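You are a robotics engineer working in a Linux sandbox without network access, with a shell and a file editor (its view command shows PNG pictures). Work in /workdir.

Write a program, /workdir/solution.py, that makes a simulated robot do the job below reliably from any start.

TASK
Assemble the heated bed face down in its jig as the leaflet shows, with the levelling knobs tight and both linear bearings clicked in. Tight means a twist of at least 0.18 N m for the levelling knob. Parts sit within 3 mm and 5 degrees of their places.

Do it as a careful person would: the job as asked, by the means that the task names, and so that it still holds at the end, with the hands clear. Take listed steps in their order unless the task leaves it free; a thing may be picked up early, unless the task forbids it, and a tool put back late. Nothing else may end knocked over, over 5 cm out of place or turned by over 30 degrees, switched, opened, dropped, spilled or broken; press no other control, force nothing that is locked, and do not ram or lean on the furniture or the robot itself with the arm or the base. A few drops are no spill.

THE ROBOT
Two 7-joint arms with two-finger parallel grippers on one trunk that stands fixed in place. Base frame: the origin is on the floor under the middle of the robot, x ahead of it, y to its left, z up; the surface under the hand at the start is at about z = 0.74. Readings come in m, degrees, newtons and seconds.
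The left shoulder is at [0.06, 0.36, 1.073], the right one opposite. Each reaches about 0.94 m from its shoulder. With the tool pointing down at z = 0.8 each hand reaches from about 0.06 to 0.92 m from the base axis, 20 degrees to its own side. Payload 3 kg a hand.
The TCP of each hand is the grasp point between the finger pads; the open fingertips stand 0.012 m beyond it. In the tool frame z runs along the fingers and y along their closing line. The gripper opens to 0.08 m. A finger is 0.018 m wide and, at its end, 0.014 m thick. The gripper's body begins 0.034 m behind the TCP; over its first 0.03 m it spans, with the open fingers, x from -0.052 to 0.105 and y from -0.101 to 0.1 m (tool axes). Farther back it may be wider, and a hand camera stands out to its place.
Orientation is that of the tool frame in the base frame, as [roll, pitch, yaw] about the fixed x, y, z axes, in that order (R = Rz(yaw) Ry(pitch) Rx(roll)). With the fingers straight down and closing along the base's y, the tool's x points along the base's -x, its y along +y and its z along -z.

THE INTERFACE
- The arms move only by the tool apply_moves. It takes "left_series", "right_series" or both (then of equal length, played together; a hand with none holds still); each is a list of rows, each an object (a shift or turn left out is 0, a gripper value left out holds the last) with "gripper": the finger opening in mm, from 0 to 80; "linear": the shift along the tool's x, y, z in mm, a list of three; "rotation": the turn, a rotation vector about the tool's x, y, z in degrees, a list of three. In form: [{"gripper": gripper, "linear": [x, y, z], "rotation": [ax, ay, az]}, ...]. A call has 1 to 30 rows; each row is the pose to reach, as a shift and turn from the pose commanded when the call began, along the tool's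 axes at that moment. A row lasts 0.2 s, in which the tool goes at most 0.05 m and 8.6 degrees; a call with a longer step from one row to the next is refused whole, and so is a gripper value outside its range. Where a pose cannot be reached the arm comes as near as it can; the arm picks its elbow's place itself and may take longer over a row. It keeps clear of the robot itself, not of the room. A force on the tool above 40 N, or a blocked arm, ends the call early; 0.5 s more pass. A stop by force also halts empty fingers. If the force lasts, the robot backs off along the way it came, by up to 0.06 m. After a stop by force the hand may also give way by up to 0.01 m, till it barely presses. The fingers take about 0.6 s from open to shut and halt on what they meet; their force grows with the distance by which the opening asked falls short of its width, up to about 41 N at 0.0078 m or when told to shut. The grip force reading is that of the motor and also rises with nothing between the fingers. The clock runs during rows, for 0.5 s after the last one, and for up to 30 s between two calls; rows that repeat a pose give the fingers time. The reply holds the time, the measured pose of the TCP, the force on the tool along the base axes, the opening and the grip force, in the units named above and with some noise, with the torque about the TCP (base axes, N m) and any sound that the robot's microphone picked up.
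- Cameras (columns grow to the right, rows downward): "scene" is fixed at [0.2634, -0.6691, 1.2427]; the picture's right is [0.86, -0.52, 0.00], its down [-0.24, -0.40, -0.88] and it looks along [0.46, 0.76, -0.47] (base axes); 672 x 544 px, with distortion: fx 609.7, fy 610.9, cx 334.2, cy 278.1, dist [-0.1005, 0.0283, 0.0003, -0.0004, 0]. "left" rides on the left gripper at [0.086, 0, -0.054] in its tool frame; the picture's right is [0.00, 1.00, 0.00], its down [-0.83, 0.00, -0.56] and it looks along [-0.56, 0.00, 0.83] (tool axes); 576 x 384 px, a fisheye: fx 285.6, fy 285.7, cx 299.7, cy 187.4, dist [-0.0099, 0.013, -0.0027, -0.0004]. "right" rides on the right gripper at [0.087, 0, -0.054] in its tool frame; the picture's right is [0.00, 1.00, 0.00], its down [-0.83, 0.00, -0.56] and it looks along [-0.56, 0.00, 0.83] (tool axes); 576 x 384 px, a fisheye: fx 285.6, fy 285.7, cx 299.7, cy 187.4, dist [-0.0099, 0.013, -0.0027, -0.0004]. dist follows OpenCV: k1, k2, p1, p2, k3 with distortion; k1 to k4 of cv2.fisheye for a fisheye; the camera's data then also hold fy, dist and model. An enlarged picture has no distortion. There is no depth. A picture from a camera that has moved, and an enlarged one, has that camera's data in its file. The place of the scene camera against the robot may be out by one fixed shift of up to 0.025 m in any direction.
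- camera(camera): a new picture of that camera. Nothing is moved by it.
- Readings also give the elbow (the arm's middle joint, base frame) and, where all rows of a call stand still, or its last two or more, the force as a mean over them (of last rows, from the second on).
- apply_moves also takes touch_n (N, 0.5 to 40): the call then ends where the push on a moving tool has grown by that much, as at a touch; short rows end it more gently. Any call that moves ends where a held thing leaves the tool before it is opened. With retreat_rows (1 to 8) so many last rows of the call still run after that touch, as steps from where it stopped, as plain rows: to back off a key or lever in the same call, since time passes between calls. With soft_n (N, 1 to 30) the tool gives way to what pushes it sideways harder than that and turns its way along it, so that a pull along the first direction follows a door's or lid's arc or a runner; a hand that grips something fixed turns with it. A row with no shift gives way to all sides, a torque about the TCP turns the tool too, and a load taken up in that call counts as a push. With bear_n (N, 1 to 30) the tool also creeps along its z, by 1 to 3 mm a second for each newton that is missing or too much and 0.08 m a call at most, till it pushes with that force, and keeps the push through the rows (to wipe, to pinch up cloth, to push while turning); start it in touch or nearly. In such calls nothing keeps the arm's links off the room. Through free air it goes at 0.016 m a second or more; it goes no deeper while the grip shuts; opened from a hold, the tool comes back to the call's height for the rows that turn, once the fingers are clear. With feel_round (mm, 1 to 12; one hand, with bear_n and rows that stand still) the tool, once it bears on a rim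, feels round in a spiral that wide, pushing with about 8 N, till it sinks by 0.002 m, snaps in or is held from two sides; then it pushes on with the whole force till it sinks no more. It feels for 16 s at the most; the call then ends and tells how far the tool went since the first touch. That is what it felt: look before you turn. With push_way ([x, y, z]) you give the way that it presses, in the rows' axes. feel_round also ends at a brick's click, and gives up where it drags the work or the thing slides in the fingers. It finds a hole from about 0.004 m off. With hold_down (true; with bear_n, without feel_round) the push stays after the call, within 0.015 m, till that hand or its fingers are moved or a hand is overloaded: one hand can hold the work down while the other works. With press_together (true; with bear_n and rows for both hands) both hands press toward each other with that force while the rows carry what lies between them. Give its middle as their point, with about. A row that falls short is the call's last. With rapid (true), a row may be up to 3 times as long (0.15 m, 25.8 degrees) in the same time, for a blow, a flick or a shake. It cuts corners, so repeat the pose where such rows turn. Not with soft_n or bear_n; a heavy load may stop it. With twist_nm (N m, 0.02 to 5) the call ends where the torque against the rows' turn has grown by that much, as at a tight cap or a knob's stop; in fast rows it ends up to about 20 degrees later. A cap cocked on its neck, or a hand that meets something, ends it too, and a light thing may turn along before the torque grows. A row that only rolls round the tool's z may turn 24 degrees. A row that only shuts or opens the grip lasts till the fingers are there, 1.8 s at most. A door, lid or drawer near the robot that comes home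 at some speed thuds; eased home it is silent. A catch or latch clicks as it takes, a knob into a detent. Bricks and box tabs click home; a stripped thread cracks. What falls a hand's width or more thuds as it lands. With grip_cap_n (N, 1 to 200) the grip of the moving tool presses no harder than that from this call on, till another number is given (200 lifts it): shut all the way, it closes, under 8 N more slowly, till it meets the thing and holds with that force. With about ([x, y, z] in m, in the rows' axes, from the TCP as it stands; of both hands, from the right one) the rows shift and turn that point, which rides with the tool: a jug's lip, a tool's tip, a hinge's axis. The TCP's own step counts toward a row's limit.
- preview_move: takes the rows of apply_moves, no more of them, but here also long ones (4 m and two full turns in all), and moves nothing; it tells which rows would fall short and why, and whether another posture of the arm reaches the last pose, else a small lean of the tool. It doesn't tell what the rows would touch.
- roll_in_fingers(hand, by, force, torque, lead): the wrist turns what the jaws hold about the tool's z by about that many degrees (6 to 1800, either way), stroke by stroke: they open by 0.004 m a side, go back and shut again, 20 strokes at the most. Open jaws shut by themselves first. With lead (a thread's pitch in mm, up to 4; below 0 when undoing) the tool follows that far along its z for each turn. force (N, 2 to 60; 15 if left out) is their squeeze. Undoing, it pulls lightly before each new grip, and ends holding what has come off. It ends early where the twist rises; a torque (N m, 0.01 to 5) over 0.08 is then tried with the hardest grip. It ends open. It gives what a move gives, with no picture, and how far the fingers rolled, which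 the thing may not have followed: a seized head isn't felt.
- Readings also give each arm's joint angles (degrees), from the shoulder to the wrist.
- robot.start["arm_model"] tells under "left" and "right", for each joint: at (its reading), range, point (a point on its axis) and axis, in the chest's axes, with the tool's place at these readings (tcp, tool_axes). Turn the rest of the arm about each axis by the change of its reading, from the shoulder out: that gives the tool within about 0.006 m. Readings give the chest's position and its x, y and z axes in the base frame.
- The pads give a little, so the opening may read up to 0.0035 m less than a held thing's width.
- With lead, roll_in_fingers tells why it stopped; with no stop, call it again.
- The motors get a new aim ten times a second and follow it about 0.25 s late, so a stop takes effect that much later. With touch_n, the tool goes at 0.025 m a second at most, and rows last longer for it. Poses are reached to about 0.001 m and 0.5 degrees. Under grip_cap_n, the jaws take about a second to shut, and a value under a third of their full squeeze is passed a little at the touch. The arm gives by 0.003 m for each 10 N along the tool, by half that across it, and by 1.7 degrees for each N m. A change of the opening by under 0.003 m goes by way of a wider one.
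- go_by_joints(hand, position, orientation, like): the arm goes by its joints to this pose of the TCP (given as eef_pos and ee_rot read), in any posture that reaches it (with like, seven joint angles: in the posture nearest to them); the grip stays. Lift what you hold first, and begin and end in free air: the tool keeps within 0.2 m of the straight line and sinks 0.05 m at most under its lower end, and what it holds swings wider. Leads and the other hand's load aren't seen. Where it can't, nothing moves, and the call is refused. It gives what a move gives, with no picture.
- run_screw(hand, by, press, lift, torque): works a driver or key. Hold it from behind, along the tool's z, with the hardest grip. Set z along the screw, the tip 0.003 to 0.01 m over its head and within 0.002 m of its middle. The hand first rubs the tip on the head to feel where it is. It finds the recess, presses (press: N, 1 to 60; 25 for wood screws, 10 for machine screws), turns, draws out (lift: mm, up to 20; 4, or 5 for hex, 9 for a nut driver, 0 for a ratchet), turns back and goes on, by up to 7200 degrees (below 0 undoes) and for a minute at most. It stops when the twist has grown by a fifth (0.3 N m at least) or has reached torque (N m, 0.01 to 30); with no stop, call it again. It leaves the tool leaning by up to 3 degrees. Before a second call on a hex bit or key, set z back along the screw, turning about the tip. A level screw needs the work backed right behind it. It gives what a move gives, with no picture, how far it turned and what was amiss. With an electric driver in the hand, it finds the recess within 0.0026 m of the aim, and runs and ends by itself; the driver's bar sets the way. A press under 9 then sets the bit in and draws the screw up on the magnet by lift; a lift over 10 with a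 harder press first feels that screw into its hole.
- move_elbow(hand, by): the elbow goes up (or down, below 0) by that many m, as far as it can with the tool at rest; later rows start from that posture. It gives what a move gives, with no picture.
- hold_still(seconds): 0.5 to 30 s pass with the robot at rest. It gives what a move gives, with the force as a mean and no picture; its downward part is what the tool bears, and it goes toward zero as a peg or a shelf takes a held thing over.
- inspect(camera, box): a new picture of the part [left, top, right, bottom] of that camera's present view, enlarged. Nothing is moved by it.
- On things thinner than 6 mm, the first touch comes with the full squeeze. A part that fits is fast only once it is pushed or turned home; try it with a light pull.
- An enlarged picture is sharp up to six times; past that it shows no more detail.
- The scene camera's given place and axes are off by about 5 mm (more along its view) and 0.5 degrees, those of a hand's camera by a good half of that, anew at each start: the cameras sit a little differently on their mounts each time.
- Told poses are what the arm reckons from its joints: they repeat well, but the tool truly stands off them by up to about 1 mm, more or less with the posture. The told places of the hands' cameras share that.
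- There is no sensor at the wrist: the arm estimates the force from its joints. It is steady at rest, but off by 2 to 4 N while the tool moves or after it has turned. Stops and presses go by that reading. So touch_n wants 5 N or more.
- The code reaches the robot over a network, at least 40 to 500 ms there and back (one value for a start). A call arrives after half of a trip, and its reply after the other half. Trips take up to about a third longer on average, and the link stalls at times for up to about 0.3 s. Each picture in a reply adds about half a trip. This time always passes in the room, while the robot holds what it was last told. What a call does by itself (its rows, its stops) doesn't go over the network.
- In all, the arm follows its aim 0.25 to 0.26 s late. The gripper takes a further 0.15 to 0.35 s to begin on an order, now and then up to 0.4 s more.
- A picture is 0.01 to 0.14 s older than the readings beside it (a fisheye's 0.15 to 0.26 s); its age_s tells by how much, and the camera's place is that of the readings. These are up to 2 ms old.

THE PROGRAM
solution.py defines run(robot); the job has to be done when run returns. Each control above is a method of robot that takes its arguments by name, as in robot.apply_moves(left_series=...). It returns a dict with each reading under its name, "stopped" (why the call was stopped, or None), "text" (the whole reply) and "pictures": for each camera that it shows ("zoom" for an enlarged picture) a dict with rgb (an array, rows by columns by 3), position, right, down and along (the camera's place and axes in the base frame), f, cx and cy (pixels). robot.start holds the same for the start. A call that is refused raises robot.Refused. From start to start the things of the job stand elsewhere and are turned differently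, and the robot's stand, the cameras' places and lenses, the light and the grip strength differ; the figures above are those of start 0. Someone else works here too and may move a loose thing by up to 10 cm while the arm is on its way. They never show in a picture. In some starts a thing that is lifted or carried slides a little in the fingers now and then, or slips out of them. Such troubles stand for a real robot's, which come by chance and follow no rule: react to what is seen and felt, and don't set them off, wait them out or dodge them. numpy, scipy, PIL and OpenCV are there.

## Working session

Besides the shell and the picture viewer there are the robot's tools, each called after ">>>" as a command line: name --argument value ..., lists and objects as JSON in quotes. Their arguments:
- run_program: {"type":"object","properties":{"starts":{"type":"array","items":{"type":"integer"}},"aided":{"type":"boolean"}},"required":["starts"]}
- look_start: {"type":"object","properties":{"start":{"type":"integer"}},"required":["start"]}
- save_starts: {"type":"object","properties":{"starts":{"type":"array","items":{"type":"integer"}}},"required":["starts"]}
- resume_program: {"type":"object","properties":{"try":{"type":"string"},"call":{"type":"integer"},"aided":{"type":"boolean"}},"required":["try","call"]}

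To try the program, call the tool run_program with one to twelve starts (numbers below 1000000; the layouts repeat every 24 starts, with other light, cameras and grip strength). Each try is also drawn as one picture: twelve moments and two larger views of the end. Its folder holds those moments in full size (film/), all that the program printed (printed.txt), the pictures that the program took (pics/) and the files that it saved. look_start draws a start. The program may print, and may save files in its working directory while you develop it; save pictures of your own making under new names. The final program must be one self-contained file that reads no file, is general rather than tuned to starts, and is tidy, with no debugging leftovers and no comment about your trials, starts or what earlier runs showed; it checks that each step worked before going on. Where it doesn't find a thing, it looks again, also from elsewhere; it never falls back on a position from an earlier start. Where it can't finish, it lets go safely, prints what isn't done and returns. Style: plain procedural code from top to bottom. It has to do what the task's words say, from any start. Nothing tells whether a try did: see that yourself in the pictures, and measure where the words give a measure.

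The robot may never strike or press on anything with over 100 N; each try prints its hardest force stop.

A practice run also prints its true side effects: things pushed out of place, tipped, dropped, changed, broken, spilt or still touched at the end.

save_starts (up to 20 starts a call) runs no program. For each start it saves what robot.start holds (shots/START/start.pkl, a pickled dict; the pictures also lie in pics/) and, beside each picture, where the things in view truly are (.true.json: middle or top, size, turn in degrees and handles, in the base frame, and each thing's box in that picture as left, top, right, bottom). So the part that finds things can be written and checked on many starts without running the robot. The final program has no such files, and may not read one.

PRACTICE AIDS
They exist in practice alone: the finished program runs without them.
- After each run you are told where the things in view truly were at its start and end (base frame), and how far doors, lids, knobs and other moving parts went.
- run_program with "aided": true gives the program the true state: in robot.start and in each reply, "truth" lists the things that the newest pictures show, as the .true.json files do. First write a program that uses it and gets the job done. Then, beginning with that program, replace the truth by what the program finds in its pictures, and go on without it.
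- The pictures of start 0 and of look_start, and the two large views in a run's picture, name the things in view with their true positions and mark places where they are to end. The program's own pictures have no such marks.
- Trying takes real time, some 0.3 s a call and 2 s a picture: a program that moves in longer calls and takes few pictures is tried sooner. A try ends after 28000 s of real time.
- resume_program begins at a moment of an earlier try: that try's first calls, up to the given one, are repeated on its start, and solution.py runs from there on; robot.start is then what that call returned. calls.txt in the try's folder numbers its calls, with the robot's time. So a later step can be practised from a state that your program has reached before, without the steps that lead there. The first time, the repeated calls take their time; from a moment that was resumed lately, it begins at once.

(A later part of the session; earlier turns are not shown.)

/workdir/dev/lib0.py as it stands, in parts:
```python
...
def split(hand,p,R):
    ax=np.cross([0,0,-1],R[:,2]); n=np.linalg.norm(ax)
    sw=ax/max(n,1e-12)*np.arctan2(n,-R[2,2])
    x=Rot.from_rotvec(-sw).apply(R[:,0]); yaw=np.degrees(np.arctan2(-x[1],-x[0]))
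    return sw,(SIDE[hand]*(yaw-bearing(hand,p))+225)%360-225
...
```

```bash
cd /workdir && grep -n "DROP carriage" -A200 runs/027_start101/trace.txt | grep -v "fly<cross\|  fit" | cut -c1-230 | head -36; echo ------; grep -n "== call 688" -A330 runs/027_start103/trace.txt | grep -v "fly<cross<park" | sed -n '18,125p' | cut -c1-200
```

```text
382:  DROP carriage 22 [([0.635, 0.228, 0.773], -90.0, 17)]
383-#363 516 l let_go<bring<fit_part [663.1 178.5 812.4] F=[-2  0  1] Tz=-0.16 g=38.7/0 q=-1,-74 
384-#364 518 l fly<let_go<bring [663.4 178.1 867.2] F=[-3  0  0] Tz=-0.21 g=38.7/0 q=-1,-74 
385-#365 520 l let_go<bring<fit_part [663.4 178.1 867.1] F=[-3  0  0] Tz=-0.18 g=80.1/0 q=-1,-74 
386-  > bring(left, carriage, [656.  189.5 761.5]y-90t0) -> False
389-  > measure_fitted(left, carriage, [656.  189.5 761.5]y-90t0) -> None
402-  > best_spot(carriage, left, ()) -> [632. 226. 745.]
404-  > match(.., carriage, [632. 226. 745.]) -> (0.20, [639.2 232.4 743. ]y80t0)
414-  > match_askew((.., ..), carriage, [632. 226. 745.]) -> ([635.  249.1 747.5]y-84t175, 0.12)
415-  > best_spot(carriage, left, ([632. 226. 745.])) -> [636. 184. 745.]
417-  > match(.., carriage, [636. 184. 745.]) -> (0.24, [634.4 187.2 743. ]y0t0)
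427-  > match_askew((.., ..), carriage, [636. 184. 745.]) -> ([633.7 222.  753.4]y-86t177, 0.35)
428-  > best_spot(carriage, left, ([632. 226. 745.], [636. 184. 745.])) -> [636. 186. 745.]
430-  > match(.., carriage, [636. 186. 745.]) -> (0.25, [636. 186. 743.]y0t0)
440-  > match_askew((.., ..), carriage, [636. 186. 745.]) -> ([633.6 227.2 768.6]y-90t163, 0.96)
441-  > plan_grip(left, left, carriage, [633.6 227.2 768.6]y-90t163, ()) -> pose=[630.7 230.7 767.5]y90t148 held=[-3.5  2.9  0.9]y-1t34 opening=24 ready=False
444-#411 585 l pick<take<bring [630.6 230.7 916.3] F=[-1  1  0] Tz=-0.01 g=23.8/0 q=-0,-118 
445-#412 587 l fly<pick<take [631.8 231.3 796. ] F=[-2  0 16] Tz=-0.28 g=23.5/0 q=3,-128 
446-#413 588 l creep<pick<take [631.3 231.8 789.8] F=[ 0 -1  2] Tz=0.08 g=23.5/0 q=2,-128 !! stopped in row 4 (left hand): touch
447-#414 590 l let_go<pick<take [630.8 231.5 789.8] F=[1 0 3] Tz=0.15 g=27.1/0 q=2,-128 
448-#415 591 l fly<let_go<pick [629.6 231.4 843.7] F=[-1  0 -1] Tz=0.24 g=27.5/0 q=1,-124 
449-#416 593 l let_go<pick<take [629.6 231.4 843.6] F=[-1 -1 -1] Tz=0.22 g=80.1/0 q=1,-124 
450-  > pick(left, carriage, pose=[630.7 230.7 767.5]y90t148 held=[-3.5  2.9  0.9]y-1t34 opening=24 ready=False) -> False
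452-  > best_spot(carriage, left, ([632. 226. 745.], [636. 184. 745.], [636. 186. 745.])) -> [ 684. -132.  745.]
455-  > match(.., carriage, [ 684. -132.  745.]) -> (0.10, [ 693.6 -150.4  740. ]y80t0)
459-  > match_askew((.., ..), carriage, [ 684. -132.  745.]) -> ([724. -92. 791.]y0t0, 0)
460-  > best_spot(carriage, left, ([632. 226. 745.], [636. 184. 745.], [636. 186. 745.], [ 684. -132.  745.])) -> [ 708. -320.  745.]
462-  > match(.., carriage, [ 708. -320.  745.]) -> (0.13, [ 693.6 -344.   740. ]y60t0)
466-  > match_askew((.., ..), carriage, [ 708. -320.  745.]) -> ([ 708. -360.  747.]y0t0, 0)
467-  > best_spot(carriage, left, ([632. 226. 745.], [636. 184. 745.], [636. 186. 745.], [ 684. -132.  745.], [ 708. -320.  745.])) -> None
478-  > best_spot(carriage, left, ()) -> [630. 194. 745.]
480-  > match(.., carriage, [630. 194. 745.]) -> (0.26, [633.2 185.2 743. ]y0t0)
490-  > match_askew((.., ..), carriage, [630. 194. 745.]) -> ([629.1 232.1 749.4]y-94t174, 0.34)
491-  > best_spot(carriage, left, ([630. 194. 745.])) -> [632. 186. 745.]
493-  > match(.., carriage, [632. 186. 745.]) -> (0.26, [632.8 188.4 743. ]y0t0)
503-  > match_askew((.., ..), carriage, [632. 186. 745.]) -> ([632.1 224.2 755.2]y-88t173, 0.35)
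------
768-#700 1164 l fly<pick<take [589.9 -61.5 776.6] F=[-2  1  2] Tz=-0.02 g=50.0/0 q=28,-28 
769-#701 1167 l creep<pick<take [589.4 -61.3 754.6] F=[ 0 -1  1] Tz=-0.07 g=50.0/0 q=27,-28 
770-#702 1168 l pick<take<bring [589.4 -61.3 754.5] F=[ 0 -1  0] Tz=-0.07 g=38.8/36 q=27,-28 
771-#703 1170 l fly<pick<take [589.6 -61.1 811.5] F=[ 2 -1 -1] Tz=-0.14 g=38.8/36 q=29,-29 
772-  > pick(left, knob, pose=[590.1 -60.9 754.1]y95t180 held=[ 0.  0. 14.]y-180t180 opening=49.50 ready=True) -> True
773-#704 1172 l fly<cross<travel [587.3  61.  812.2] F=[0 0 0] Tz=-0.15 g=38.8/36 q=25,-14 
774-#705 1173 l insert<bring<fit_part [585.8 141.2 812.3] F=[-1 -1 -2] Tz=-0.08 g=58.8/0 q=25,-21 
775-  DROP knob 55 [([0.609, -0.21, 0.747], 135.0, 0), ([0.725, 0.16, 0.77], -29.0, 0), ([0.588, 0.089, 0.749], -93.0, 0), ([0.725, 0.02, 0.77], 14.0, 0)]
776-#707 1176 l let_go<bring<fit_part [585.7 140.5 812.3] F=[-2  0 -1] Tz=-0.1 g=63.6/0 q=25,-21 
777-#708 1178 l fly<let_go<bring [585.7 140.3 867.6] F=[ 1  0 -2] Tz=-0.14 g=63.6/0 q=28,-25 
778-#709 1180 l let_go<bring<fit_part [585.7 140.3 867.5] F=[ 0  0 -3] Tz=-0.15 g=79.6/0 q=28,-25 
779-  > bring(left, knob, [585.4 160.4 764.2]y-60t0) -> False
780-#710 1181 l fly<cross<travel [585.6 160.1 833.3] F=[-1 -1 -2] Tz=-0.13 g=79.6/0 q=26,-24 
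781-  fit222 pic230 refine<measure_fitted at=[585.4 160.4 764.2] d=[ 0.  0.  0. -0. -0.  0.] q=0.01
782-  fit223 pic230 refine<measure_fitted at=[585.3 160.4 764.2] d=[-0.  -0.  -0.   0.   0.   0.1] q=0.01
783-  fit224 pic230 refine<measure_fitted at=[585.3 160.4 764.2] d=[-0.   0.  -0.  -0.   0.   0.1] q=0.03
784-  > measure_fitted(left, knob, [585.4 160.4 764.2]y-60t0) -> None
786-#713 1188 r fly<cross<travel [431.1 -99.4 979.9] F=[6 2 0] Tz=0.05 g=79.8/0 q=39,28 
787-#715 1191 r fly<cross<travel [ 721.1 -101.2  979.6] F=[ 3  0 -1] Tz=0.06 g=79.8/0 q=30,33 
788-#717 1194 r fly<cross<travel [ 720.5 -380.4  979.1] F=[4 0 2] Tz=0.07 g=79.8/0 q=28,7 
789-#719 1197 r fly<cross<travel [ 429.9 -400.8  979.7] F=[6 1 1] Tz=-0.02 g=79.8/0 q=26,-18 
791-#722 1201 l fly<cross<travel [430.3 499.9 979.4] F=[ 1  2 -2] Tz=-0.19 g=79.6/0 q=14,-26 
792-#724 1204 l fly<cross<travel [720.5 479.4 979.2] F=[ 0  0 -3] Tz=-0.11 g=79.6/0 q=17,-5 
793-#726 1206 l fly<cross<travel [719.5 199.2 980.3] F=[ 0  1 -3] Tz=-0.05 g=79.6/0 q=22,21 
794-#728 1210 l fly<cross<travel [430.1 200.  979.2] F=[ 3  2 -5] Tz=-0.01 g=79.6/0 q=29,13 
795-#730 1214 l fly<cross<travel [654.6  90.5 889.9] F=[ 0  1 -1] Tz=-0.05 g=79.6/0 q=30,-52 
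796-  fit234 pic242 sight_bed<measure_bed at=[655.   89.8 739.9] d=[ 0.1 -0.1 -0.3 -0.  -0.   0. ] q=0.84
797-  > best_spot(knob, left, ()) -> [586.  88. 745.]
798-#735 1218 l fly<cross<travel [585.6  87.5 844.7] F=[ 1  0 -2] Tz=0.05 g=79.6/0 q=18,10 
799-  > match(.., knob, [586.  88. 745.]) -> (0.55, [587.6  88.8 743. ]y0t0)
800-  > face_up((..), [587.6  88.8 743. ]y0t0) -> [587.6  88.8 743. ]y0t0
801-  fit235 pic244 refine<measure_loose at=[587.6  89.  743.3] d=[ 0.   0.2  0.3 -0.   0.  -2.3] q=0.84
802-  fit236 pic244 refine<measure_loose at=[587.6  89.  743.3] d=[ 0.   0.2  0.3 -0.   0.   7.6] q=0.83
803-  fit237 pic244 refine<measure_loose at=[587.6  89.  743.3] d=[  0.    0.2   0.3  -0.   -0.  -12.2] q=0.82
804-  fit238 pic244 refine<measure_loose at=[586.9  89.2 745.4] d=[-0.8  0.3  2.1 -0.5 -0.8 -0.6] q=0.99
805-  fit239 pic244 refine<measure_loose at=[586.9  89.2 745.4] d=[-0.8  0.3  2.1 -0.7 -0.7  9.3] q=0.99
806-  fit240 pic244 refine<measure_loose at=[587.   89.2 745.3] d=[ -0.8   0.3   2.   -0.4  -1.  -10.5] q=0.99
807-  > plan_grip(left, left, knob, [586.9  89.2 745.4]y-3t1, ()) -> pose=[586.7  89.4 759.4]y177t179 held=[-0.  0. 14.]y180t180 opening=49.50 ready=True
808-#738 1221 l fly<cross<travel [586.6  89.2 817.1] F=[ 3  1 -2] Tz=-0.09 g=79.6/0 q=14,33 
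809-  fit241 pic245 refine<measure_loose at=[587.2  88.8 745. ] d=[ 0.3 -0.4 -0.5  0.   0.   0.1] q=0.98
810-  fit242 pic245 refine<measure_loose at=[587.2  88.8 745. ] d=[ 0.3 -0.4 -0.5  0.   0.  10.1] q=0.98
811-  fit243 pic245 refine<measure_loose at=[587.2  88.8 745. ] d=[ 0.3 -0.4 -0.5  0.   0.  -9.9] q=0.98
812-#740 1223 l pick<take<bring [586.6  89.2 817.2] F=[ 3  0 -1] Tz=-0.09 g=49.6/0 q=14,33 
813-#741 1224 l fly<pick<take [587.2  89.1 781.2] F=[ 1  2 -3] Tz=-0.09 g=49.6/0 q=12,34 
814-#742 1226 l creep<pick<take [587.3  88.9 759.4] F=[ 0 -2  0] Tz=0.11 g=49.6/0 q=12,34 
815-#743 1228 l pick<take<bring [587.4  88.9 759.5] F=[ 0 -2  1] Tz=0.14 g=38.8/37 q=12,34 
816-#744 1230 l fly<pick<take [587.3  89.3 812.5] F=[-1  0 -5] Tz=0.07 g=38.8/36 q=14,32 
817-  > pick(left, knob, pose=[586.7  89.4 759.4]y177t179 held=[-0.  0. 14.]y180t180 opening=49.50 ready=True) -> True
818-#745 1233 l fly<cross<travel [578.6 158.5 813.2] F=[-21  -5   8] Tz=0.4 g=38.6/36 q=24,-24 
819-  fit244 pic246 refine<measure_held at=[577.7 159.6 797.6] d=[-0.1 -0.1  1.7 -0.2 11.7  0.8] q=1.00
820-  fit245 pic246 refine<measure_held at=[577.3 161.7 797.1] d=[ 2.9  0.7  2.1  0.   3.6 -3.1] q=0.53
821-  fit246 pic246 refine<measure_held at=[578.  159.2 797.1] d=[-0.4 -0.1  2.2 -0.3 10.6  4.9] q=0.66
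822-  > insert(left, knob, [-0.  0. 14.]y180t180, [585.4 160.2 763.9]y-60t0) -> False
823-#747 1234 l fly<bring<fit_part [580.9 159.5 821. ] F=[-10  -1   0] Tz=0.34 g=38.6/36 q=25,-25 
824-  fit247 pic247 refine<measure_held at=[579.8 160.7 805.5] d=[ 0.1 -0.1  1.6 -0.2 11.8  0.7] q=1.00
825-  fit248 pic247 refine<measure_held at=[579.7 162.7 804.8] d=[ 2.8  0.9  2.2  0.2  4.  -1.7] q=0.55
826-  fit249 pic247 refine<measure_held at=[578.5 161.3 804.5] d=[ 2.3 -0.9  2.6 -0.4  3.1  1.8] q=0.45
827-  > plan_set_down(left, left, knob, [ 1.5 -0.  15.5]y-179t168) -> [479.6 161.4 755.5]y105t168
828-#749 1237 l fly<cross<travel [484.2 162.8 811.4] F=[ 2 -1  3] Tz=-0.01 g=38.8/36 q=36,-42 
829-#751 1239 l fly<set_down<bring [479.3 161.3 779. ] F=[1 0 3] Tz=-0.08 g=38.8/36 q=28,-40 
830-#752 1241 l creep<set_down<bring [480.3 161.4 756.1] F=[-1 -2  5] Tz=0.02 g=38.8/36 q=23,-39 
831-#753 1243 l let_go<set_down<bring [480.3 161.3 756.1] F=[-1 -1  0] Tz=0.08 g=43.6/0 q=23,-39 
832-#754 1245 l fly<let_go<set_down [480.3 161.5 810.7] F=[ 0 -2 -3] Tz=-0.03 g=43.6/0 q=38,-42 
833-#755 1246 l let_go<set_down<bring [480.3 161.6 810.7] F=[ 0 -1 -2] Tz=-0.02 g=79.6/0 q=38,-42 
834-  > set_down(left, left, knob, [-0.  0. 14.]y180t180) -> None
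835-  > bring(left, knob, [585.4 160.2 763.9]y-60t0) -> False
836-#756 1248 l fly<cross<travel [585.5 159.9 833. ] F=[-2 -1 -2] Tz=-0.05 g=79.6/0 q=25,-25 
837-  fit250 pic249 refine<measure_fitted at=[585.5 160.3 763.9] d=[-0.   0.1 -0.  -0.  -0.  -0.2] q=0.01
838-  fit251 pic249 refine<measure_fitted at=[585.4 160.2 763.9] d=[-0.   0.  -0.  -0.  -0.   0.1] q=0.01
839-  fit252 pic249 refine<measure_fitted at=[585.4 160.2 763.9] d=[ 0.  -0.   0.   0.   0.   0.1] q=0.04
840-  > measure_fitted(left, knob, [585.4 160.2 763.9]y-60t0) -> None
842-#759 1255 r fly<cross<travel [ 369.6 -190.2  960.1] F=[5 0 0] Tz=0.01 g=79.8/0 q=45,6 
843-#761 1258 r fly<cross<travel [ 659.5 -189.3  959.1] F=[5 1 1] Tz=0.03 g=79.8/0 q=45,31 
844-#763 1261 r fly<cross<travel [ 660.7 -469.9  960.7] F=[5 2 2] Tz=0.1 g=79.8/0 q=41,2 
845-#765 1264 r fly<cross<travel [ 370.5 -490.7  960.2] F=[6 0 0] Tz=0.02 g=79.8/0 q=31,-39 
847-#768 1268 l fly<cross<travel [370.  410.2 960.4] F=[-2  2 -2] Tz=0.15 g=79.6/0 q=16,-18 
848-#770 1271 l fly<cross<travel [660.4 389.2 959.7] F=[-1  2 -3] Tz=0.07 g=79.6/0 q=21,3 
849-#772 1274 l fly<cross<travel [660.1 109.8 961.4] F=[-1  2 -3] Tz=0.13 g=79.6/0 q=28,32 
850-#774 1277 l fly<cross<travel [369.6 110.1 960. ] F=[-1  1 -4] Tz=0.0 g=79.6/0 q=38,26 
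851-#776 1281 l fly<cross<travel [655.2  90.1 890.4] F=[-1 -2 -1] Tz=0.14 g=79.6/0 q=31,-52 
852-  fit262 pic261 sight_bed<measure_bed at=[653.4  89.9 740. ] d=[-1.7 -0.   0.1 -0.   0.  -0. ] q=0.02
853-#781 1286 l fly<cross<travel [654.5  89.7 910.3] F=[-1  1 -2] Tz=0.08 g=79.6/0 q=17,31 
854-  fit263 pic265 sight_bed<measure_bed at=[655.   86.6 740.1] d=[-0.  -3.2  0.2 -0.  -0.  -0.4] q=0.03
855-#786 1289 l fly<cross<travel [654.9  89.7 930.3] F=[-2 -1 -4] Tz=0.05 g=79.6/0 q=24,-11 
856-  fit264 pic269 sight_bed<measure_bed at=[655.   89.8 739.9] d=[-0.  0.  0.  0.  0. -0.] q=0.00
857-  FAIL knob the bed is not seen lying in its jig
858-#791 1292 l let_go<put_down<fit_part [654.9  89.6 930.3] F=[-1 -2 -3] Tz=0.05 g=79.6/0 q=24,-11 
859-#792 1294 l fly<let_go<put_down [655.   90.2 985.5] F=[ 0  0 -1] Tz=0.21 g=79.6/0 q=26,-13 
860-#793 1294 l let_go<put_down<fit_part [655.   90.1 985.3] F=[-1 -1 -2] Tz=0.2 g=79.6/0 q=26,-13 
861-#794 1295 r let_go<put_down<fit_part [ 500.1 -539.9  980.2] F=[6 0 0] Tz=-0.05 g=79.8/0 q=39,-27 
862-#795 1297 r fly<let_go<put_down [ 500.1 -540.  1035.7] F=[4 1 1] Tz=0.1 g=79.8/0 q=37,-29 
863-#796 1298 r let_go<put_down<fit_part [ 500.  -540.  1035.5] F=[4 1 2] Tz=0.1 g=79.8/0 q=37,-29 
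864-== call 796 (knob, [-70. -70.  24.]y0t0)
865-  > plan_seat(knob, [-70. -70.  24.]y0t0) -> (left, [-70. -70.  24.]y-90t0)
867-#798 1302 l fly<cross<travel [655.3  89.7 889.4] F=[-1 -2  2] Tz=-0.08 g=79.6/0 q=31,-52 
868-  fit265 pic273 sight_bed<measure_bed at=[653.3  89.9 740. ] d=[-1.7 -0.   0.1  0.   0.   0. ] q=0.02
869-#803 1307 l fly<cross<travel [655.2  89.6 909.9] F=[ 0  1 -4] Tz=0.21 g=79.6/0 q=15,30 
870-  fit266 pic277 sight_bed<measure_bed at=[655.   86.2 740.1] d=[-0.  -3.7  0.2 -0.  -0.  -0.4] q=0.04
871-#808 1311 l fly<cross<travel [655.   89.8 929.9] F=[ 1  0 -2] Tz=0.12 g=79.6/0 q=23,-12 
872-  fit267 pic281 sight_bed<measure_bed at=[655.   89.8 739.9] d=[-0.  0.  0.  0.  0. -0.] q=0.00
873-  FAIL knob the bed is not seen lying in its jig
874-#813 1313 l let_go<put_down<fit_part [655.   89.8 929.8] F=[ 0  0 -2] Tz=0.12 g=79.6/0 q=23,-12 
875-#814 1315 l fly<let_go<put_down [654.9  89.2 985.2] F=[ 0  0 -3] Tz=-0.01 g=79.6/0 q=24,-13 
876-#815 1316 l let_go<put_down<fit_part [655.   89.3 985.1] F=[ 0  0 -3] Tz=-0.01 g=79.6/0 q=24,-13 
877-#816 1317 r let_go<put_down<fit_part [ 500.2 -539.9  980.3] F=[4 2 2] Tz=0.01 g=79.8/0 q=38,-26 
878-#817 1319 r fly<let_go<put_down [ 499.7 -539.5 1035.4] F=[5 1 2] Tz=-0.06 g=79.8/0 q=39,-30 
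879-#818 1319 r let_go<put_down<fit_part [ 499.7 -539.5 1035.2] F=[5 1 3] Tz=-0.04 g=79.8/0 q=39,-30 
880-== call 818 (bearing, [37.   0.  34.5]y-90t0)
```

```bash
cd /workdir && grep -n "== call 796" -A400 runs/027_start105/trace.txt | grep -v "fly<cross\|  fit\|let_go\|face_up\|> match(" | head -40 | cut -c1-210; echo ----; grep -n "== call 971" -A200 runs/027_start98/trace.txt | grep -v "fly<cross\|  fit\|let_go\|face_up\|> match(" | head -30 | cut -c1-210
```

```text
911:== call 796 (knob, [-70. -70.  24.]y0t0)
912-  > plan_seat(knob, [-70. -70.  24.]y0t0) -> (left, [-70. -70.  24.]y-60t0)
915-  > best_spot(knob, left, ()) -> [684. 270. 745.]
922-  > plan_grip(left, left, knob, [681.4 268.4 743.4]y-1t0, ()) -> pose=[681.4 268.4 757.4]y119t180 held=[ 0.  0. 14.]y-180t180 opening=49.50 ready=True
930-#807 1606 l pick<take<bring [681.4 268.5 815.6] F=[ 3  1 -2] Tz=-0.06 g=49.7/0 q=13,-44 
931-#808 1607 l fly<pick<take [682.  268.9 779.2] F=[2 1 0] Tz=-0.05 g=49.7/0 q=12,-43 
932-#809 1609 l creep<pick<take [682.6 269.1 775.5] F=[-2 -2  1] Tz=-0.06 g=49.7/0 q=12,-43 !! stopped in row 5 (left hand): touch
936-  > pick(left, knob, pose=[681.4 268.4 757.4]y119t180 held=[ 0.  0. 14.]y-180t180 opening=49.50 ready=True) -> False
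938-  > best_spot(knob, left, ([684. 270. 745.])) -> [684. 268. 745.]
945-  > plan_grip(left, left, knob, [681.5 268.7 743.5]y-0t0, ([681.4 268.4 757.4]y119t180)) -> pose=[681.5 268.7 757.5]y60t180 held=[ 0.  0. 14.]y-180t180 opening=49.50 ready=True
953-#820 1628 l pick<take<bring [681.5 268.7 815.4] F=[-1  0 -1] Tz=-0.04 g=49.1/0 q=24,-97 
954-#821 1630 l fly<pick<take [682.3 268.8 787.8] F=[-8  2 18] Tz=-0.02 g=48.2/0 q=22,-96 
955-#822 1631 l creep<pick<take [684.5 269.  787.5] F=[1 1 2] Tz=0.02 g=49.1/0 q=22,-95 !! stopped in row 4 (left hand): touch
959-  > pick(left, knob, pose=[681.5 268.7 757.5]y60t180 held=[ 0.  0. 14.]y-180t180 opening=49.50 ready=True) -> False
961-  > best_spot(knob, left, ([684. 270. 745.], [684. 268. 745.])) -> None
966-#834 1659 r park<travel<survey [ 500.2 -540.2  979.1] F=[-1 -1 -1] Tz=0.0 g=79.9/0 q=-16,-21 
974-  > best_spot(knob, left, ()) -> [684. 270. 745.]
981-  > plan_grip(left, left, knob, [681.5 268.7 743.4]y-0t0, ([681.4 268.4 757.4]y119t180, [681.5 268.7 757.5]y60t180)) -> pose=[681.5 268.7 757.4]y90t180 held=[ 0. -0. 14.]y-180t180 opening=49.50 ready=True
989-#853 1693 l pick<take<bring [681.7 268.4 815.9] F=[ 0  0 -1] Tz=-0.12 g=50.0/0 q=19,-70 
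990-#854 1694 l fly<pick<take [683.3 267.6 787.6] F=[-7  2 16] Tz=0.03 g=49.3/0 q=17,-69 
991-#855 1696 l creep<pick<take [684.8 268.4 786. ] F=[ 2 -1  0] Tz=0.0 g=50.0/0 q=17,-68 !! stopped in row 4 (left hand): touch
995-  > pick(left, knob, pose=[681.5 268.7 757.4]y90t180 held=[ 0. -0. 14.]y-180t180 opening=49.50 ready=True) -> False
997-  > best_spot(knob, left, ([684. 270. 745.])) -> [684. 268. 745.]
1004-  > plan_grip(left, left, knob, [681.6 268.1 743.5]y-0t0, ([681.4 268.4 757.4]y119t180, [681.5 268.7 757.5]y60t180, [681.5 268.7 757.4]y90t180)) -> pose=[681.6 268.1 757.5]y-150t180 held=[ 0. -0. 14.]y-180
1009-#866 1714 l pick<take<bring [681.4 267.7 816.2] F=[-2  0 -2] Tz=0.01 g=49.1/0 q=-3,36 
1010-#867 1715 l fly<pick<take [680.5 267.6 788.5] F=[-2  0 -2] Tz=-0.04 g=49.1/0 q=-2,36 !! stopped in row 3 (left hand): the force on the tool passed its limit at 40 N (the readings are from after the stop)
1014-  > pick(left, knob, pose=[681.6 268.1 757.5]y-150t180 held=[ 0. -0. 14.]y-180t180 opening=49.50 ready=True) -> False
1016-  > best_spot(knob, left, ([684. 270. 745.], [684. 268. 745.])) -> None
1027-  > best_spot(knob, left, ()) -> [682. 268. 745.]
1034-  > plan_grip(left, left, knob, [681.2 268.5 743.4]y-1t0, ([681.4 268.4 757.4]y119t180, [681.5 268.7 757.5]y60t180, [681.5 268.7 757.4]y90t180, [681.6 268.1 757.5]y-150t180)) -> pose=[681.2 268.5 757.4]y17
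1039-#896 1765 l pick<take<bring [681.6 269.4 815.1] F=[ 0  0 -1] Tz=0.03 g=49.3/0 q=1,8 
1040-#897 1766 l fly<pick<take [681.8 268.8 788.2] F=[-6  2 13] Tz=0.0 g=49.5/0 q=-0,11 
1041-#898 1768 l creep<pick<take [682.2 268.3 788.3] F=[-1 -1  4] Tz=-0.05 g=49.3/0 q=0,11 !! stopped in row 3 (left hand): touch
1045-  > pick(left, knob, pose=[681.2 268.5 757.4]y179t180 held=[ 0.  0. 14.]y-180t180 opening=49.50 ready=True) -> False
1047-  > best_spot(knob, left, ([682. 268. 745.])) -> [684. 268. 745.]
1054-  > plan_grip(left, left, knob, [681.3 268.4 743.4]y-1t0, ([681.4 268.4 757.4]y119t180, [681.5 268.7 757.5]y60t180, [681.5 268.7 757.4]y90t180, [681.6 268.1 757.5]y-150t180, [681.2 268.5 757.4]y179t180)) -
1059-#909 1784 l pick<take<bring [682.1 268.5 815.5] F=[1 1 3] Tz=0.02 g=49.9/0 q=6,-18 
1060-#910 1785 l fly<pick<take [681.4 269.8 788.5] F=[ 1 -1  3] Tz=-0.01 g=49.7/0 q=6,-17 !! stopped in row 3 (left hand): the force on the tool passed its limit at 40 N (the readings are from after the stop)
1064-  > pick(left, knob, pose=[681.3 268.4 757.4]y149t180 held=[ 0.  0. 14.]y-180t180 opening=49.50 ready=True) -> False
1066-  > best_spot(knob, left, ([682. 268. 745.], [684. 268. 745.])) -> None
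----
1174:== call 971 (knob, [-70. -70.  24.]y0t0)
1175-  > plan_seat(knob, [-70. -70.  24.]y0t0) -> (left, [-70. -70.  24.]y-60t0)
1178-  > best_spot(knob, left, ()) -> [702. 170. 745.]
1207-  > match_askew((.., ..), knob, [702. 170. 745.]) -> ([667.1 185.  771.5]y32t6, 0.61)
1208-  > best_spot(knob, left, ([702. 170. 745.])) -> None
1219-  > best_spot(knob, left, ()) -> [680. 192. 745.]
1248-  > match_askew((.., ..), knob, [680. 192. 745.]) -> ([668.1 188.3 786.3]y-1t159, 0.75)
1250-  > plan_grip(left, left, knob, [667.9 182.4 771.1]y-1t21, ()) -> pose=[669.8 188.1 786. ]y60t148 held=[ 2.9  1.2 15.8]y-177t164 opening=49.50 ready=False
1258-  > pick(left, knob, pose=[669.8 188.1 786. ]y60t148 held=[ 2.9  1.2 15.8]y-177t164 opening=49.50 ready=False) -> False
1260-  > best_spot(knob, left, ([680. 192. 745.])) -> [702. 172. 745.]
1289-  > match_askew((.., ..), knob, [702. 172. 745.]) -> ([668.4 184.7 788.3]y-178t176, 0.61)
1290-  > best_spot(knob, left, ([680. 192. 745.], [702. 172. 745.])) -> None
1301-  > best_spot(knob, left, ()) -> [674. 186. 745.]
1330-  > match_askew((.., ..), knob, [674. 186. 745.]) -> ([668.1 188.8 785.7]y26t155, 0.79)
1332-  > plan_grip(left, left, knob, [668.  182.  770.8]y26t25, ([669.8 188.1 786. ]y60t148)) -> pose=[668.1 188.6 785.7]y88t148 held=[ 2.2  0.  16.1]y-180t173 opening=49.50 ready=False
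1340-#1043 2103 l pick<take<bring [667.9 188.8 843.7] F=[ 0 -1 -1] Tz=-0.03 g=50.0/0 q=52,-83 
1341-#1044 2105 l fly<pick<take [668.5 188.  807.4] F=[1 0 0] Tz=-0.12 g=50.0/0 q=49,-84 
1342-#1045 2107 l creep<pick<take [668.9 188.2 794.8] F=[-1  0  1] Tz=0.08 g=50.0/0 q=48,-84 !! stopped in row 7 (left hand): touch
1346-  > pick(left, knob, pose=[668.1 188.6 785.7]y88t148 held=[ 2.2  0.  16.1]y-180t173 opening=49.50 ready=False) -> False
1348-  > best_spot(knob, left, ([674. 186. 745.])) -> [704. 170. 745.]
```

```bash
cd /workdir && cat off.py; cat sl.py; python3 sl.py 025 | cut -c1-200 | head -20; python3 sl.py 026 | cut -c1-200 | head -20
```

```text
"""offline helpers: rebuild views of a run"""
import pickle, glob, json, re, sys, numpy as np, cv2
from PIL import Image
sys.path.insert(0,'/workdir')
src=''.join(open(f).read() for f in sorted(glob.glob('/workdir/src/*.py')))
open('/workdir/tmp/plain.py','w').write(src)
exec(compile(src,'/workdir/tmp/plain.py','exec'))
np.set_printoptions(precision=2, suppress=True, linewidth=220)
def six(T): return np.r_[T[:3, 3], turn_of(T)].round(2)
class Run:
    def __init__(s,name):
        s.dir=glob.glob(f'/workdir/runs/{name}*')[0] if not glob.glob(f'/workdir/runs/{name}') else f'/workdir/runs/{name}'
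        d=pickle.load(open(s.dir+'/calls.pkl','rb')); s.start=d['start']; s.log=d['log']; s.d=d
        s.files=[f for f in sorted(glob.glob(s.dir+'/pics/*.png'),key=lambda f:int(f.split('/')[-1].split('_')[0])) if '/000_' not in f]
        rd=dict(s.start); s.pics=[]
        for name,kw,r,k,keys in s.log:
            rd={**rd,**r}
            if keys: s.pics.append((kw['camera'],rd))
        for k in ('wood','mount'):
            if k in d: setattr(job,k,d[k])
    def picture(s,k):
        f=s.files[k-1]; p=json.load(open(f[:-4]+'.json')); p['rgb']=np.array(Image.open(f).convert('RGB')); return p
    def view(s,k):
        h,job.readings=s.pics[k-1]; s.hand=h
        return make_view(h,s.picture(k))
def draw(v,items,gamma=.75):
    im=(255*(np.asarray(v.lens['rgb'])/255)**gamma).astype(np.uint8)
    for solid,T in items:
        for p in outline(v,solid,T)[1]: cv2.circle(im,tuple(np.int32(p*16).tolist()),14,(0,255,0),-1,cv2.LINE_AA,4)
    return im
def grey(a,lo=0,hi=1): return np.repeat(np.uint8(np.clip((np.float32(a)-lo)/(hi-lo),0,1)*255)[...,None],3,2)
def sheet(ims,cols,w=400,out='/workdir/tmp/m.png'):
    ims=[cv2.resize(i,(w,int(w*i.shape[0]/i.shape[1])),interpolation=cv2.INTER_AREA) for i in ims]
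    h=max(i.shape[0] for i in ims); ims=[np.pad(i,((0,h-i.shape[0]),(0,0),(0,0))) for i in ims]
    ims+= [ims[0]*0]*(-len(ims)%cols)
    Image.fromarray(np.vstack([np.hstack(ims[i:i+cols]) for i in range(0,len(ims),cols)])).save(out)
import pickle,sys,glob,numpy as np
for f in sorted(glob.glob(f'/workdir/runs/{sys.argv[1]}*/calls.pkl')):
    d=pickle.load(open(f,'rb'))['log']
    for i,(name,kw,r,_,_) in enumerate(d):
        if 'left the tool' in r['text']:
            h='left' if 'left_series' in kw else 'right'; p=[x[2] for x in d[:i] if 'clock' in x[2]][-1]
            new=lambda a,b:[(t['name'][-7:],t['centre'],t['tilt']) for t in a['truth'] if 'carriage' in t['name'] or t['size'][0]<.05 if not any(np.linalg.norm(np.subtract(t['centre'],u['centre']))<.004 for u in b['truth'])]
            print(f.split('/')[-2],i+1,r['stopped'][:14],len(kw[h+'_series']),p[h+'_eef_pos'],r[h+'_eef_pos'],new(r,p),new(d[i+3][2],p))Traceback (most recent call last):
  File "/workdir/sl.py", line 8, in <module>
    print(f.split('/')[-2],i+1,r['stopped'][:14],len(kw[h+'_series']),p[h+'_eef_pos'],r[h+'_eef_pos'],new(r,p),new(d[i+3][2],p))
                                                                                                      ~~~^^^^^
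  File "/workdir/sl.py", line 7, in <lambda>
    new=lambda a,b:[(t['name'][-7:],t['centre'],t['tilt']) for t in a['truth'] if 'carriage' in t['name'] or t['size'][0]<.05 if not any(np.linalg.norm(np.subtract(t['centre'],u['centre']))<.004 for u in b['truth'])]
                                                                    ~^^^^^^^^^
KeyError: 'truth'
Traceback (most recent call last):
  File "/workdir/sl.py", line 8, in <module>
    print(f.split('/')[-2],i+1,r['stopped'][:14],len(kw[h+'_series']),p[h+'_eef_pos'],r[h+'_eef_pos'],new(r,p),new(d[i+3][2],p))
                                                                                                      ~~~^^^^^
  File "/workdir/sl.py", line 7, in <lambda>
    new=lambda a,b:[(t['name'][-7:],t['centre'],t['tilt']) for t in a['truth'] if 'carriage' in t['name'] or t['size'][0]<.05 if not any(np.linalg.norm(np.subtract(t['centre'],u['centre']))<.004 for u in b['truth'])]
                                                                    ~^^^^^^^^^
KeyError: 'truth'
```

```bash
cd /workdir && cat > sl2.py <<'E'
import sys,glob,re
for a in sys.argv[1:]:
  for f in sorted(glob.glob(f'/workdir/runs/{a}*/trace.txt')):
    L=open(f).read().split('\n'); part=''; prev=''
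    for i,l in enumerate(L):
        if l.startswith('== '): part=l.split('(')[1].split(',')[0]
        if 'left the tool' in l:
            nxt=[x for x in L[i:i+120] if '> plan_grip' in x][:1]
            seat=[x for x in L[i:i+40] if '> bring' in x][:1]
            print(f.split('/')[-2],part,l.split()[3],re.search(r'\[.*?\]',prev).group(),re.search(r'\[.*?\]',l).group(),'seat',seat and re.search(r'\[.*?\]',seat[0]).group(),'next',nxt and re.search(r'\[.*?\]y\S+',nxt[0]).group())
        if l.startswith('#'): prev=l
E
python3 sl2.py 020 023 025 026 027 | cut -c1-220; grep "sight_bed<" runs/027_start105/trace.txt | tail -1
```

```text
020_start13 short spacer fly<cross<travel [ 387.2 -148.9  812. ] [566.3 -32.1 811.1] seat [725.1  70.8 745.5] next [ 446.9 -106.3  747.8]y169t90,
020_start15 knob fly<cross<travel [ 578.7 -173.6  811.5] [584.4 117.5 812.7] seat [584.3 119.1 763.7] next [578.6 -15.2 740. ]y7t0,
020_start17 cable guide fly<cross<travel [ 520.  -106.3  811.9] [737.2 149.4 812.1] seat [724.7 120.5 743. ] next [657.8  52.5 740.1]y-112t0,
020_start17 spacer fly<set_down<take [599.9 -80.3 811.6] [600.2 -80.4 810.8] seat [] next [599.3 -11.7 748. ]y1t90,
020_start21 cable guide fly<cross<travel [ 420.6 -190.4  812.4] [657.1 -37.2 813. ] seat [775.6  18.9 743.6] next [ 511.6 -128.6  740.2]y-127t0,
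020_start21 carriage fly<cross<travel [639.9 430.9 812. ] [689.3 179.3 811.6] seat [706.7  88.6 761.7] next [664.2 293.6 740.3]y140t0,
020_start22 knob fly<cross<travel [ 520.  -161.3  812.7] [575.3  36.9 811.9] seat [584.7  70.  763.7] next [ 525.2 -168.6  753.1]y19t180,
023_start31 knob fly<cross<travel [510.3 -21.2 812.7] [644.5  90.6 813.1] seat [725.5 159.4 764.1] next [517.3 -17.8 740. ]y1t0,
023_start36 cable guide fly<cross<travel [ 460.1 -159.4  811.6] [541.3 -98.  811.3] seat [725.2  20.2 743. ] next [ 439.3 -144.2  740. ]y-180t0,
023_start36 knob fly<cross<travel [ 539.6 -141.6  812.3] [ 539.7 -141.6  812.3] seat [] next [ 537.2 -171.5  752.9]y2t180,
023_start39 short spacer fly<cross<travel [603.  -53.6 812.4] [691.5  73.6 812. ] seat [724.1 120.  745.4] next [626.9 -18.7 739.2]y0t0,
023_start39 spacer let_go<pick<take [674.7   1.6 812.3] [674.6   1.5 812.1] seat [584.8 260.7 742.7] next [781.6 236.2 739.4]y0t0,
023_start39 bearing fly<cross<travel [ 732.4 -167.7  811.6] [622.  -93.9 812.5] seat [617.9 191.2 774.2] next [ 662.3 -130.4  747.3]y-33t0,
023_start42 bearing creep<set_down<take [599.6 -74.5 779.1] [599.7 -74.4 779.3] seat [618.  140.6 774.4] next [599.3 -80.8 747.5]y-89t0,
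025_start76 spacer fly<cross<travel [ 766.8 -341.   811.9] [ 617.4 -264.7  813.3] seat [] next [ 754.  -339.4  739.5]y10t0,
025_start78 spacer creep<set_down<take [ 499.4 -180.   780.8] [ 499.7 -180.   779.6] seat [583.2  69.5 742. ] next [ 498.2 -181.3  739.3]y20t0,
026_start86 spacer fly<cross<travel [ 499.  -181.5  811.8] [576.8 177.3 811.9] seat [584.7 210.5 742.6] next [533.4  69.2 748. ]y6t90,
026_start88 cable guide fly<cross<travel [459.7 -59.5 812.1] [650.9  63.3 811.4] seat [774.5 119.1 742.4] next [513.5 -18.4 739.9]y-140t0,
027_start103 spacer let_go<pick<take [ 461.  -120.8  812.4] [ 460.9 -120.8  812.3] seat [585.7  20.5 743. ] next [ 461.1 -120.8  739.7]y10t0,
027_start98 cable guide fly<cross<travel [758.7  -9.7 812.5] [627.1   5.  812.7] seat [] next [687.2 -47.3 739.9]y-177t0,
027_start98 spacer fly<cross<travel [ 539.3 -142.   811.7] [607.   45.8 811.8] seat [634.4 120.1 743. ] next [487.3 -91.7 747.8]y40t90,
027_start98 knob fly<cross<travel [575.1 -37.4 811.6] [682.8 125.4 810.8] seat [775.  259.6 763.7] next [576.4  30.6 752.8]y23t180,
027_start98 knob fly<pick<take [674.9 183.5 791.2] [673.6 182.6 803.8] seat [] next [666.  183.9 770.6]y52t12,
  fit387 pic441 sight_bed<measure_bed at=[754.8 241.7 739. ] d=[-0.  -0.6  0.1  0.  -0.  -0. ] q=0.76
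```

```bash
cd /workdir && for s in 96 97 98 102 104 105 107; do echo "== $s"; grep "DROP bearing\|> spot_stray" runs/027_start$s/trace.txt | cut -c1-140 | sed 's/((.., ..), (.., ..))//'; grep "sight_bed<" runs/027_start$s/trace.txt | tail -1 | cut -c1-70; done
```

```text
== 96
  DROP bearing 0 [([0.742, 0.14, 0.774], -90.0, 17), ([0.422, -0.133, 0.747], 171.0, 0)]
  DROP bearing 16 [([0.743, 0.14, 0.774], -90.0, 17), ([0.654, 0.117, 0.751], -90.0, 53)]
  > spot_stray -> [652.  120.  750.5]y90t0
  > spot_stray -> [654.  120.  750.5]y90t0
  > spot_stray -> [654.  120.  750.5]y90t0
  > spot_stray -> [654.  120.  750.5]y90t0
  fit310 pic402 sight_bed<measure_bed at=[705.7 139.9 739.5] d=[-0.1 -
== 97
  DROP bearing 52 [([0.669, -0.178, 0.747], -151.0, 0), ([0.62, 0.004, 0.776], -81.0, 18)]
  > spot_stray -> [620.    2.  771.5]y100t0
  > spot_stray -> None
  DROP bearing 80 [([0.567, -0.121, 0.748], 119.0, 65), ([0.693, 0.04, 0.774], -90.0, 11)]
  > spot_stray -> None
  fit351 pic344 sight_bed<measure_bed at=[654.5  39.9 739.7] d=[-0.7 -
== 98
  DROP bearing 66 [([0.772, -0.163, 0.747], -152.0, 0), ([0.733, 0.096, 0.761], 89.0, 67)]
  > spot_stray -> [734.  100.  750.5]y70t0
  > spot_stray -> [734.  100.  750.5]y70t0
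  > spot_stray -> [734.  100.  750.5]y70t0
  > spot_stray -> [726.  104.  771.5]y60t0
  DROP bearing 60 [([0.742, 0.19, 0.774], -90.0, 13), ([0.69, 0.098, 0.761], 96.0, 131)]
  > spot_stray -> [690.  100.  750.5]y80t0
  > spot_stray -> [690.  100.  750.5]y80t0
  > spot_stray -> [688.  100.  750.5]y70t0
  > spot_stray -> [690.  100.  750.5]y80t0
  fit744 pic597 sight_bed<measure_bed at=[704.3 190.6 739.8] d=[ 0.4  
== 102
  DROP bearing 66 [([0.684, 0.047, 0.761], -92.0, 47), ([0.746, -0.041, 0.747], 115.0, 0)]
  > spot_stray -> [686.   50.  750.5]y70t0
  > spot_stray -> [686.   50.  750.5]y70t0
  > spot_stray -> [686.   50.  750.5]y70t0
  > spot_stray -> [678.   56.  771.5]y50t0
  DROP bearing 0 [([0.693, 0.14, 0.774], 90.0, 74), ([0.618, 0.141, 0.774], 90.0, 16)]
  fit426 pic389 sight_bed<measure_bed at=[654.8 139.8 739.8] d=[-0.1 -
== 104
  DROP bearing 52 [([0.74, 0.122, 0.771], 90.0, 11), ([0.679, -0.124, 0.747], -22.0, 0)]
  > spot_stray -> [738. 124. 776.]y90t0
  > spot_stray -> None
  DROP bearing 0 [([0.742, 0.19, 0.774], -90.0, 12), ([0.668, 0.19, 0.774], -90.0, 13)]
  fit499 pic386 sight_bed<measure_bed at=[704.5 189.3 739.7] d=[ 0.2 -
== 105
  DROP bearing 96 [([0.753, 0.12, 0.748], -90.0, 2), ([0.739, 0.036, 0.747], 87.0, 0), ([0.828, -0.656, 0.758], -98.0, 0)]
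  > spot_stray -> [750. 154. 780.]y90t0
  > spot_stray -> [750. 154. 780.]y90t0
  > spot_stray -> [744.  154.  771.5]y50t0
  > spot_stray -> [752. 154. 780.]y90t0
  DROP bearing 75 [([0.737, 0.176, 0.771], -90.0, 11), ([0.792, 0.241, 0.774], 90.0, 2), ([0.828, -0.656, 0.758], -98.0, 0)]
  > spot_stray -> [736.  188.  771.5]y90t0
  > spot_stray -> [746.  152.  771.5]y70t0
  > spot_stray -> [746.  152.  771.5]y70t0
  > spot_stray -> [746.  152.  771.5]y70t0
  fit387 pic441 sight_bed<measure_bed at=[754.8 241.7 739. ] d=[-0.  -
== 107
  DROP bearing 90 [([0.664, -0.021, 0.747], -141.0, 0), ([0.712, 0.133, 0.749], -90.0, 12), ([0.778, -0.656, 0.758], -98.0, 0)]
  > spot_stray -> [704.  152.  771.5]y120t0
  > spot_stray -> [704.  152.  771.5]y120t0
  > spot_stray -> [704.  152.  771.5]y120t0
  > spot_stray -> [704.  152.  771.5]y120t0
  DROP bearing 91 [([0.742, 0.24, 0.774], -90.0, 1), ([0.705, 0.146, 0.76], -82.0, 58), ([0.778, -0.656, 0.758], -98.0, 0)]
  > spot_stray -> [706.  154.  771.5]y110t0
  > spot_stray -> [702.  156.  771.5]y0t0
  > spot_stray -> [702.  156.  771.5]y0t0
  > spot_stray -> [704.  156.  771.5]y0t0
  fit440 pic467 sight_bed<measure_bed at=[704.4 241.1 739.7] d=[0.  0.
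```

```bash
cd /workdir && grep -n "DROP bearing 60" -A70 runs/027_start98/trace.txt | grep -v "fly<cross\|  fit\|let_go\|face_up\|> match(" | head -22 | cut -c1-200; echo; grep -n "DROP bearing 66" -A70 runs/027_start102/trace.txt | grep -v "fly<cross\|let_go\|face_up\|> match(" | head -22 | cut -c1-200
```

```text
1946:  DROP bearing 60 [([0.742, 0.19, 0.774], -90.0, 13), ([0.69, 0.098, 0.761], 96.0, 131)]
1950-  > bring(left, bearing, [667.1 189.8 774. ]y-90t0) -> False
1953-  > measure_fitted(left, bearing, [667.1 189.8 774. ]y-90t0) -> None
1956-  > spot_stray((.., ..), (.., ..)) -> [690.  100.  750.5]y80t0
1957-  > plan_grip(left, None, bearing, [690.  100.  750.5]y80t0, ()) -> pose=[690.3 101.8 757.9]y80t165 held=[0.2 0.  7.6]y-180t165 opening=24.50 ready=False
1959-#1441 2879 l pick<retrieve_bearing<fit_part [690.5 101.6 815.7] F=[-1  1  2] Tz=0.04 g=24.8/0 q=21,-84 
1960-#1442 2880 l fly<pick<retrieve_bearing [690.9 101.8 779.9] F=[-1  2  3] Tz=0.01 g=24.8/0 q=21,-84 
1961-#1443 2882 l creep<pick<retrieve_bearing [691.1 102.  778.2] F=[ 0 -1  0] Tz=0.06 g=24.8/0 q=20,-84 !! stopped in row 4 (left hand): touch
1965-  > pick(left, bearing, pose=[690.3 101.8 757.9]y80t165 held=[0.2 0.  7.6]y-180t165 opening=24.50 ready=False) -> False
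1968-  > spot_stray((.., ..), (.., ..)) -> [690.  100.  750.5]y80t0
1969-  > plan_grip(left, None, bearing, [690.  100.  750.5]y80t0, ([690.3 101.8 757.9]y80t165)) -> pose=[689.1  94.9 758.7]y80t132 held=[-2.6  0.   9.4]y-180t132 opening=24.50 ready=False
1971-#1453 2904 l pick<retrieve_bearing<fit_part [689.   95.1 816.9] F=[-2  0  0] Tz=0.05 g=24.4/0 q=-4,-47 
1972-#1454 2906 l fly<pick<retrieve_bearing [688.8  94.7 780.6] F=[ 0  0 -1] Tz=-0.01 g=24.4/0 q=-4,-46 
1973-#1455 2908 l creep<pick<retrieve_bearing [688.8  93.4 767.7] F=[ 1 -3  1] Tz=0.08 g=24.4/0 q=-4,-46 !! stopped in row 8 (left hand): touch
1977-  > pick(left, bearing, pose=[689.1  94.9 758.7]y80t132 held=[-2.6  0.   9.4]y-180t132 opening=24.50 ready=False) -> False
1980-  > spot_stray((.., ..), (.., ..)) -> [688.  100.  750.5]y70t0
1981-  > plan_grip(left, None, bearing, [688.  100.  750.5]y70t0, ([690.3 101.8 757.9]y80t165, [689.1  94.9 758.7]y80t132)) -> pose=[688.  100.  756.2]y70t180 held=[0.  0.  5.7]y-180t180 opening=24.50
1983-#1465 2930 l pick<retrieve_bearing<fit_part [687.5 100.5 813.9] F=[ 0  1 -1] Tz=-0.01 g=24.4/0 q=15,-78 
1984-#1466 2931 l fly<pick<retrieve_bearing [687.9 100.2 778.4] F=[0 0 1] Tz=-0.06 g=24.4/0 q=14,-78 
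1985-#1467 2933 l creep<pick<retrieve_bearing [688.2  99.8 776.3] F=[0 0 0] Tz=0.11 g=24.4/0 q=14,-78 !! stopped in row 4 (left hand): touch
1989-  > pick(left, bearing, pose=[688.  100.  756.2]y70t180 held=[0.  0.  5.7]y-180t180 opening=24.50 ready=False) -> False
1992-  > spot_stray((.., ..), (.., ..)) -> [690.  100.  750.5]y80t0

1298:  DROP bearing 66 [([0.684, 0.047, 0.761], -92.0, 47), ([0.746, -0.041, 0.747], 115.0, 0)]
1302-  > bring(left, bearing, [691.5 139.8 772.4]y-91t0) -> False
1304-  fit403 pic332 refine<measure_fitted at=[691.4 138.4 772.9] d=[ 1.4 -0.1  0.5 -0.   1.1  1.9] q=0.30
1305-  > measure_fitted(left, bearing, [691.5 139.8 772.4]y-91t0) -> None
1308-  > spot_stray((.., ..), (.., ..)) -> [686.   50.  750.5]y70t0
1309-  > plan_grip(left, None, bearing, [686.   50.  750.5]y70t0, ()) -> pose=[686.6  51.7 757.9]y70t165 held=[ 0.2 -0.   7.6]y-180t165 opening=24.50 ready=False
1311-#1110 1810 l pick<retrieve_bearing<fit_part [686.5  51.9 816.2] F=[-1  1  0] Tz=0.13 g=25.1/0 q=-19,-111 
1312-#1111 1811 l fly<pick<retrieve_bearing [686.3  51.4 780.4] F=[0 0 0] Tz=-0.1 g=25.1/0 q=-18,-112 
1313-#1112 1812 l creep<pick<retrieve_bearing [687.   51.3 777.7] F=[0 1 1] Tz=0.19 g=25.1/0 q=-17,-112 !! stopped in row 5 (left hand): touch
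1317-  > pick(left, bearing, pose=[686.6  51.7 757.9]y70t165 held=[ 0.2 -0.   7.6]y-180t165 opening=24.50 ready=False) -> False
1320-  > spot_stray((.., ..), (.., ..)) -> [686.   50.  750.5]y70t0
1321-  > plan_grip(left, None, bearing, [686.   50.  750.5]y70t0, ([686.6  51.7 757.9]y70t165)) -> pose=[687.3  53.5 758.9]y70t148 held=[1.3 0.  9.1]y-180t148 opening=24.50 ready=False
1323-#1122 1830 l pick<retrieve_bearing<fit_part [687.   53.8 816.7] F=[0 0 0] Tz=0.04 g=24.4/0 q=-12,-122 
1324-#1123 1831 l fly<pick<retrieve_bearing [686.9  53.8 780.7] F=[0 1 1] Tz=0.05 g=24.4/0 q=-10,-124 
1325-#1124 1832 l creep<pick<retrieve_bearing [687.1  53.1 778.8] F=[0 0 0] Tz=-0.09 g=24.8/1 q=-10,-124 !! stopped in row 4 (left hand): touch
1329-  > pick(left, bearing, pose=[687.3  53.5 758.9]y70t148 held=[1.3 0.  9.1]y-180t148 opening=24.50 ready=False) -> False
1332-  > spot_stray((.., ..), (.., ..)) -> [686.   50.  750.5]y70t0
1333-  > plan_grip(left, None, bearing, [686.   50.  750.5]y70t0, ([686.6  51.7 757.9]y70t165, [687.3  53.5 758.9]y70t148)) -> pose=[686.6  51.7 757.9]y70t165 held=[ 0.2 -0.   7.6]y-180t165 opening=24
1335-#1134 1850 l pick<retrieve_bearing<fit_part [686.9  51.4 815.8] F=[ 0 -1 -2] Tz=0.0 g=24.8/0 q=-14,-108 
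1336-#1135 1851 l fly<pick<retrieve_bearing [686.5  51.9 780.1] F=[ 1 -2 -1] Tz=0.05 g=24.8/0 q=-14,-110 
1337-#1136 1853 l creep<pick<retrieve_bearing [686.9  51.8 777.7] F=[-1  2  0] Tz=-0.01 g=24.8/0 q=-14,-110 !! stopped in row 4 (left hand): touch
1341-  > pick(left, bearing, pose=[686.6  51.7 757.9]y70t165 held=[ 0.2 -0.   7.6]y-180t165 opening=24.50 ready=False) -> False
```

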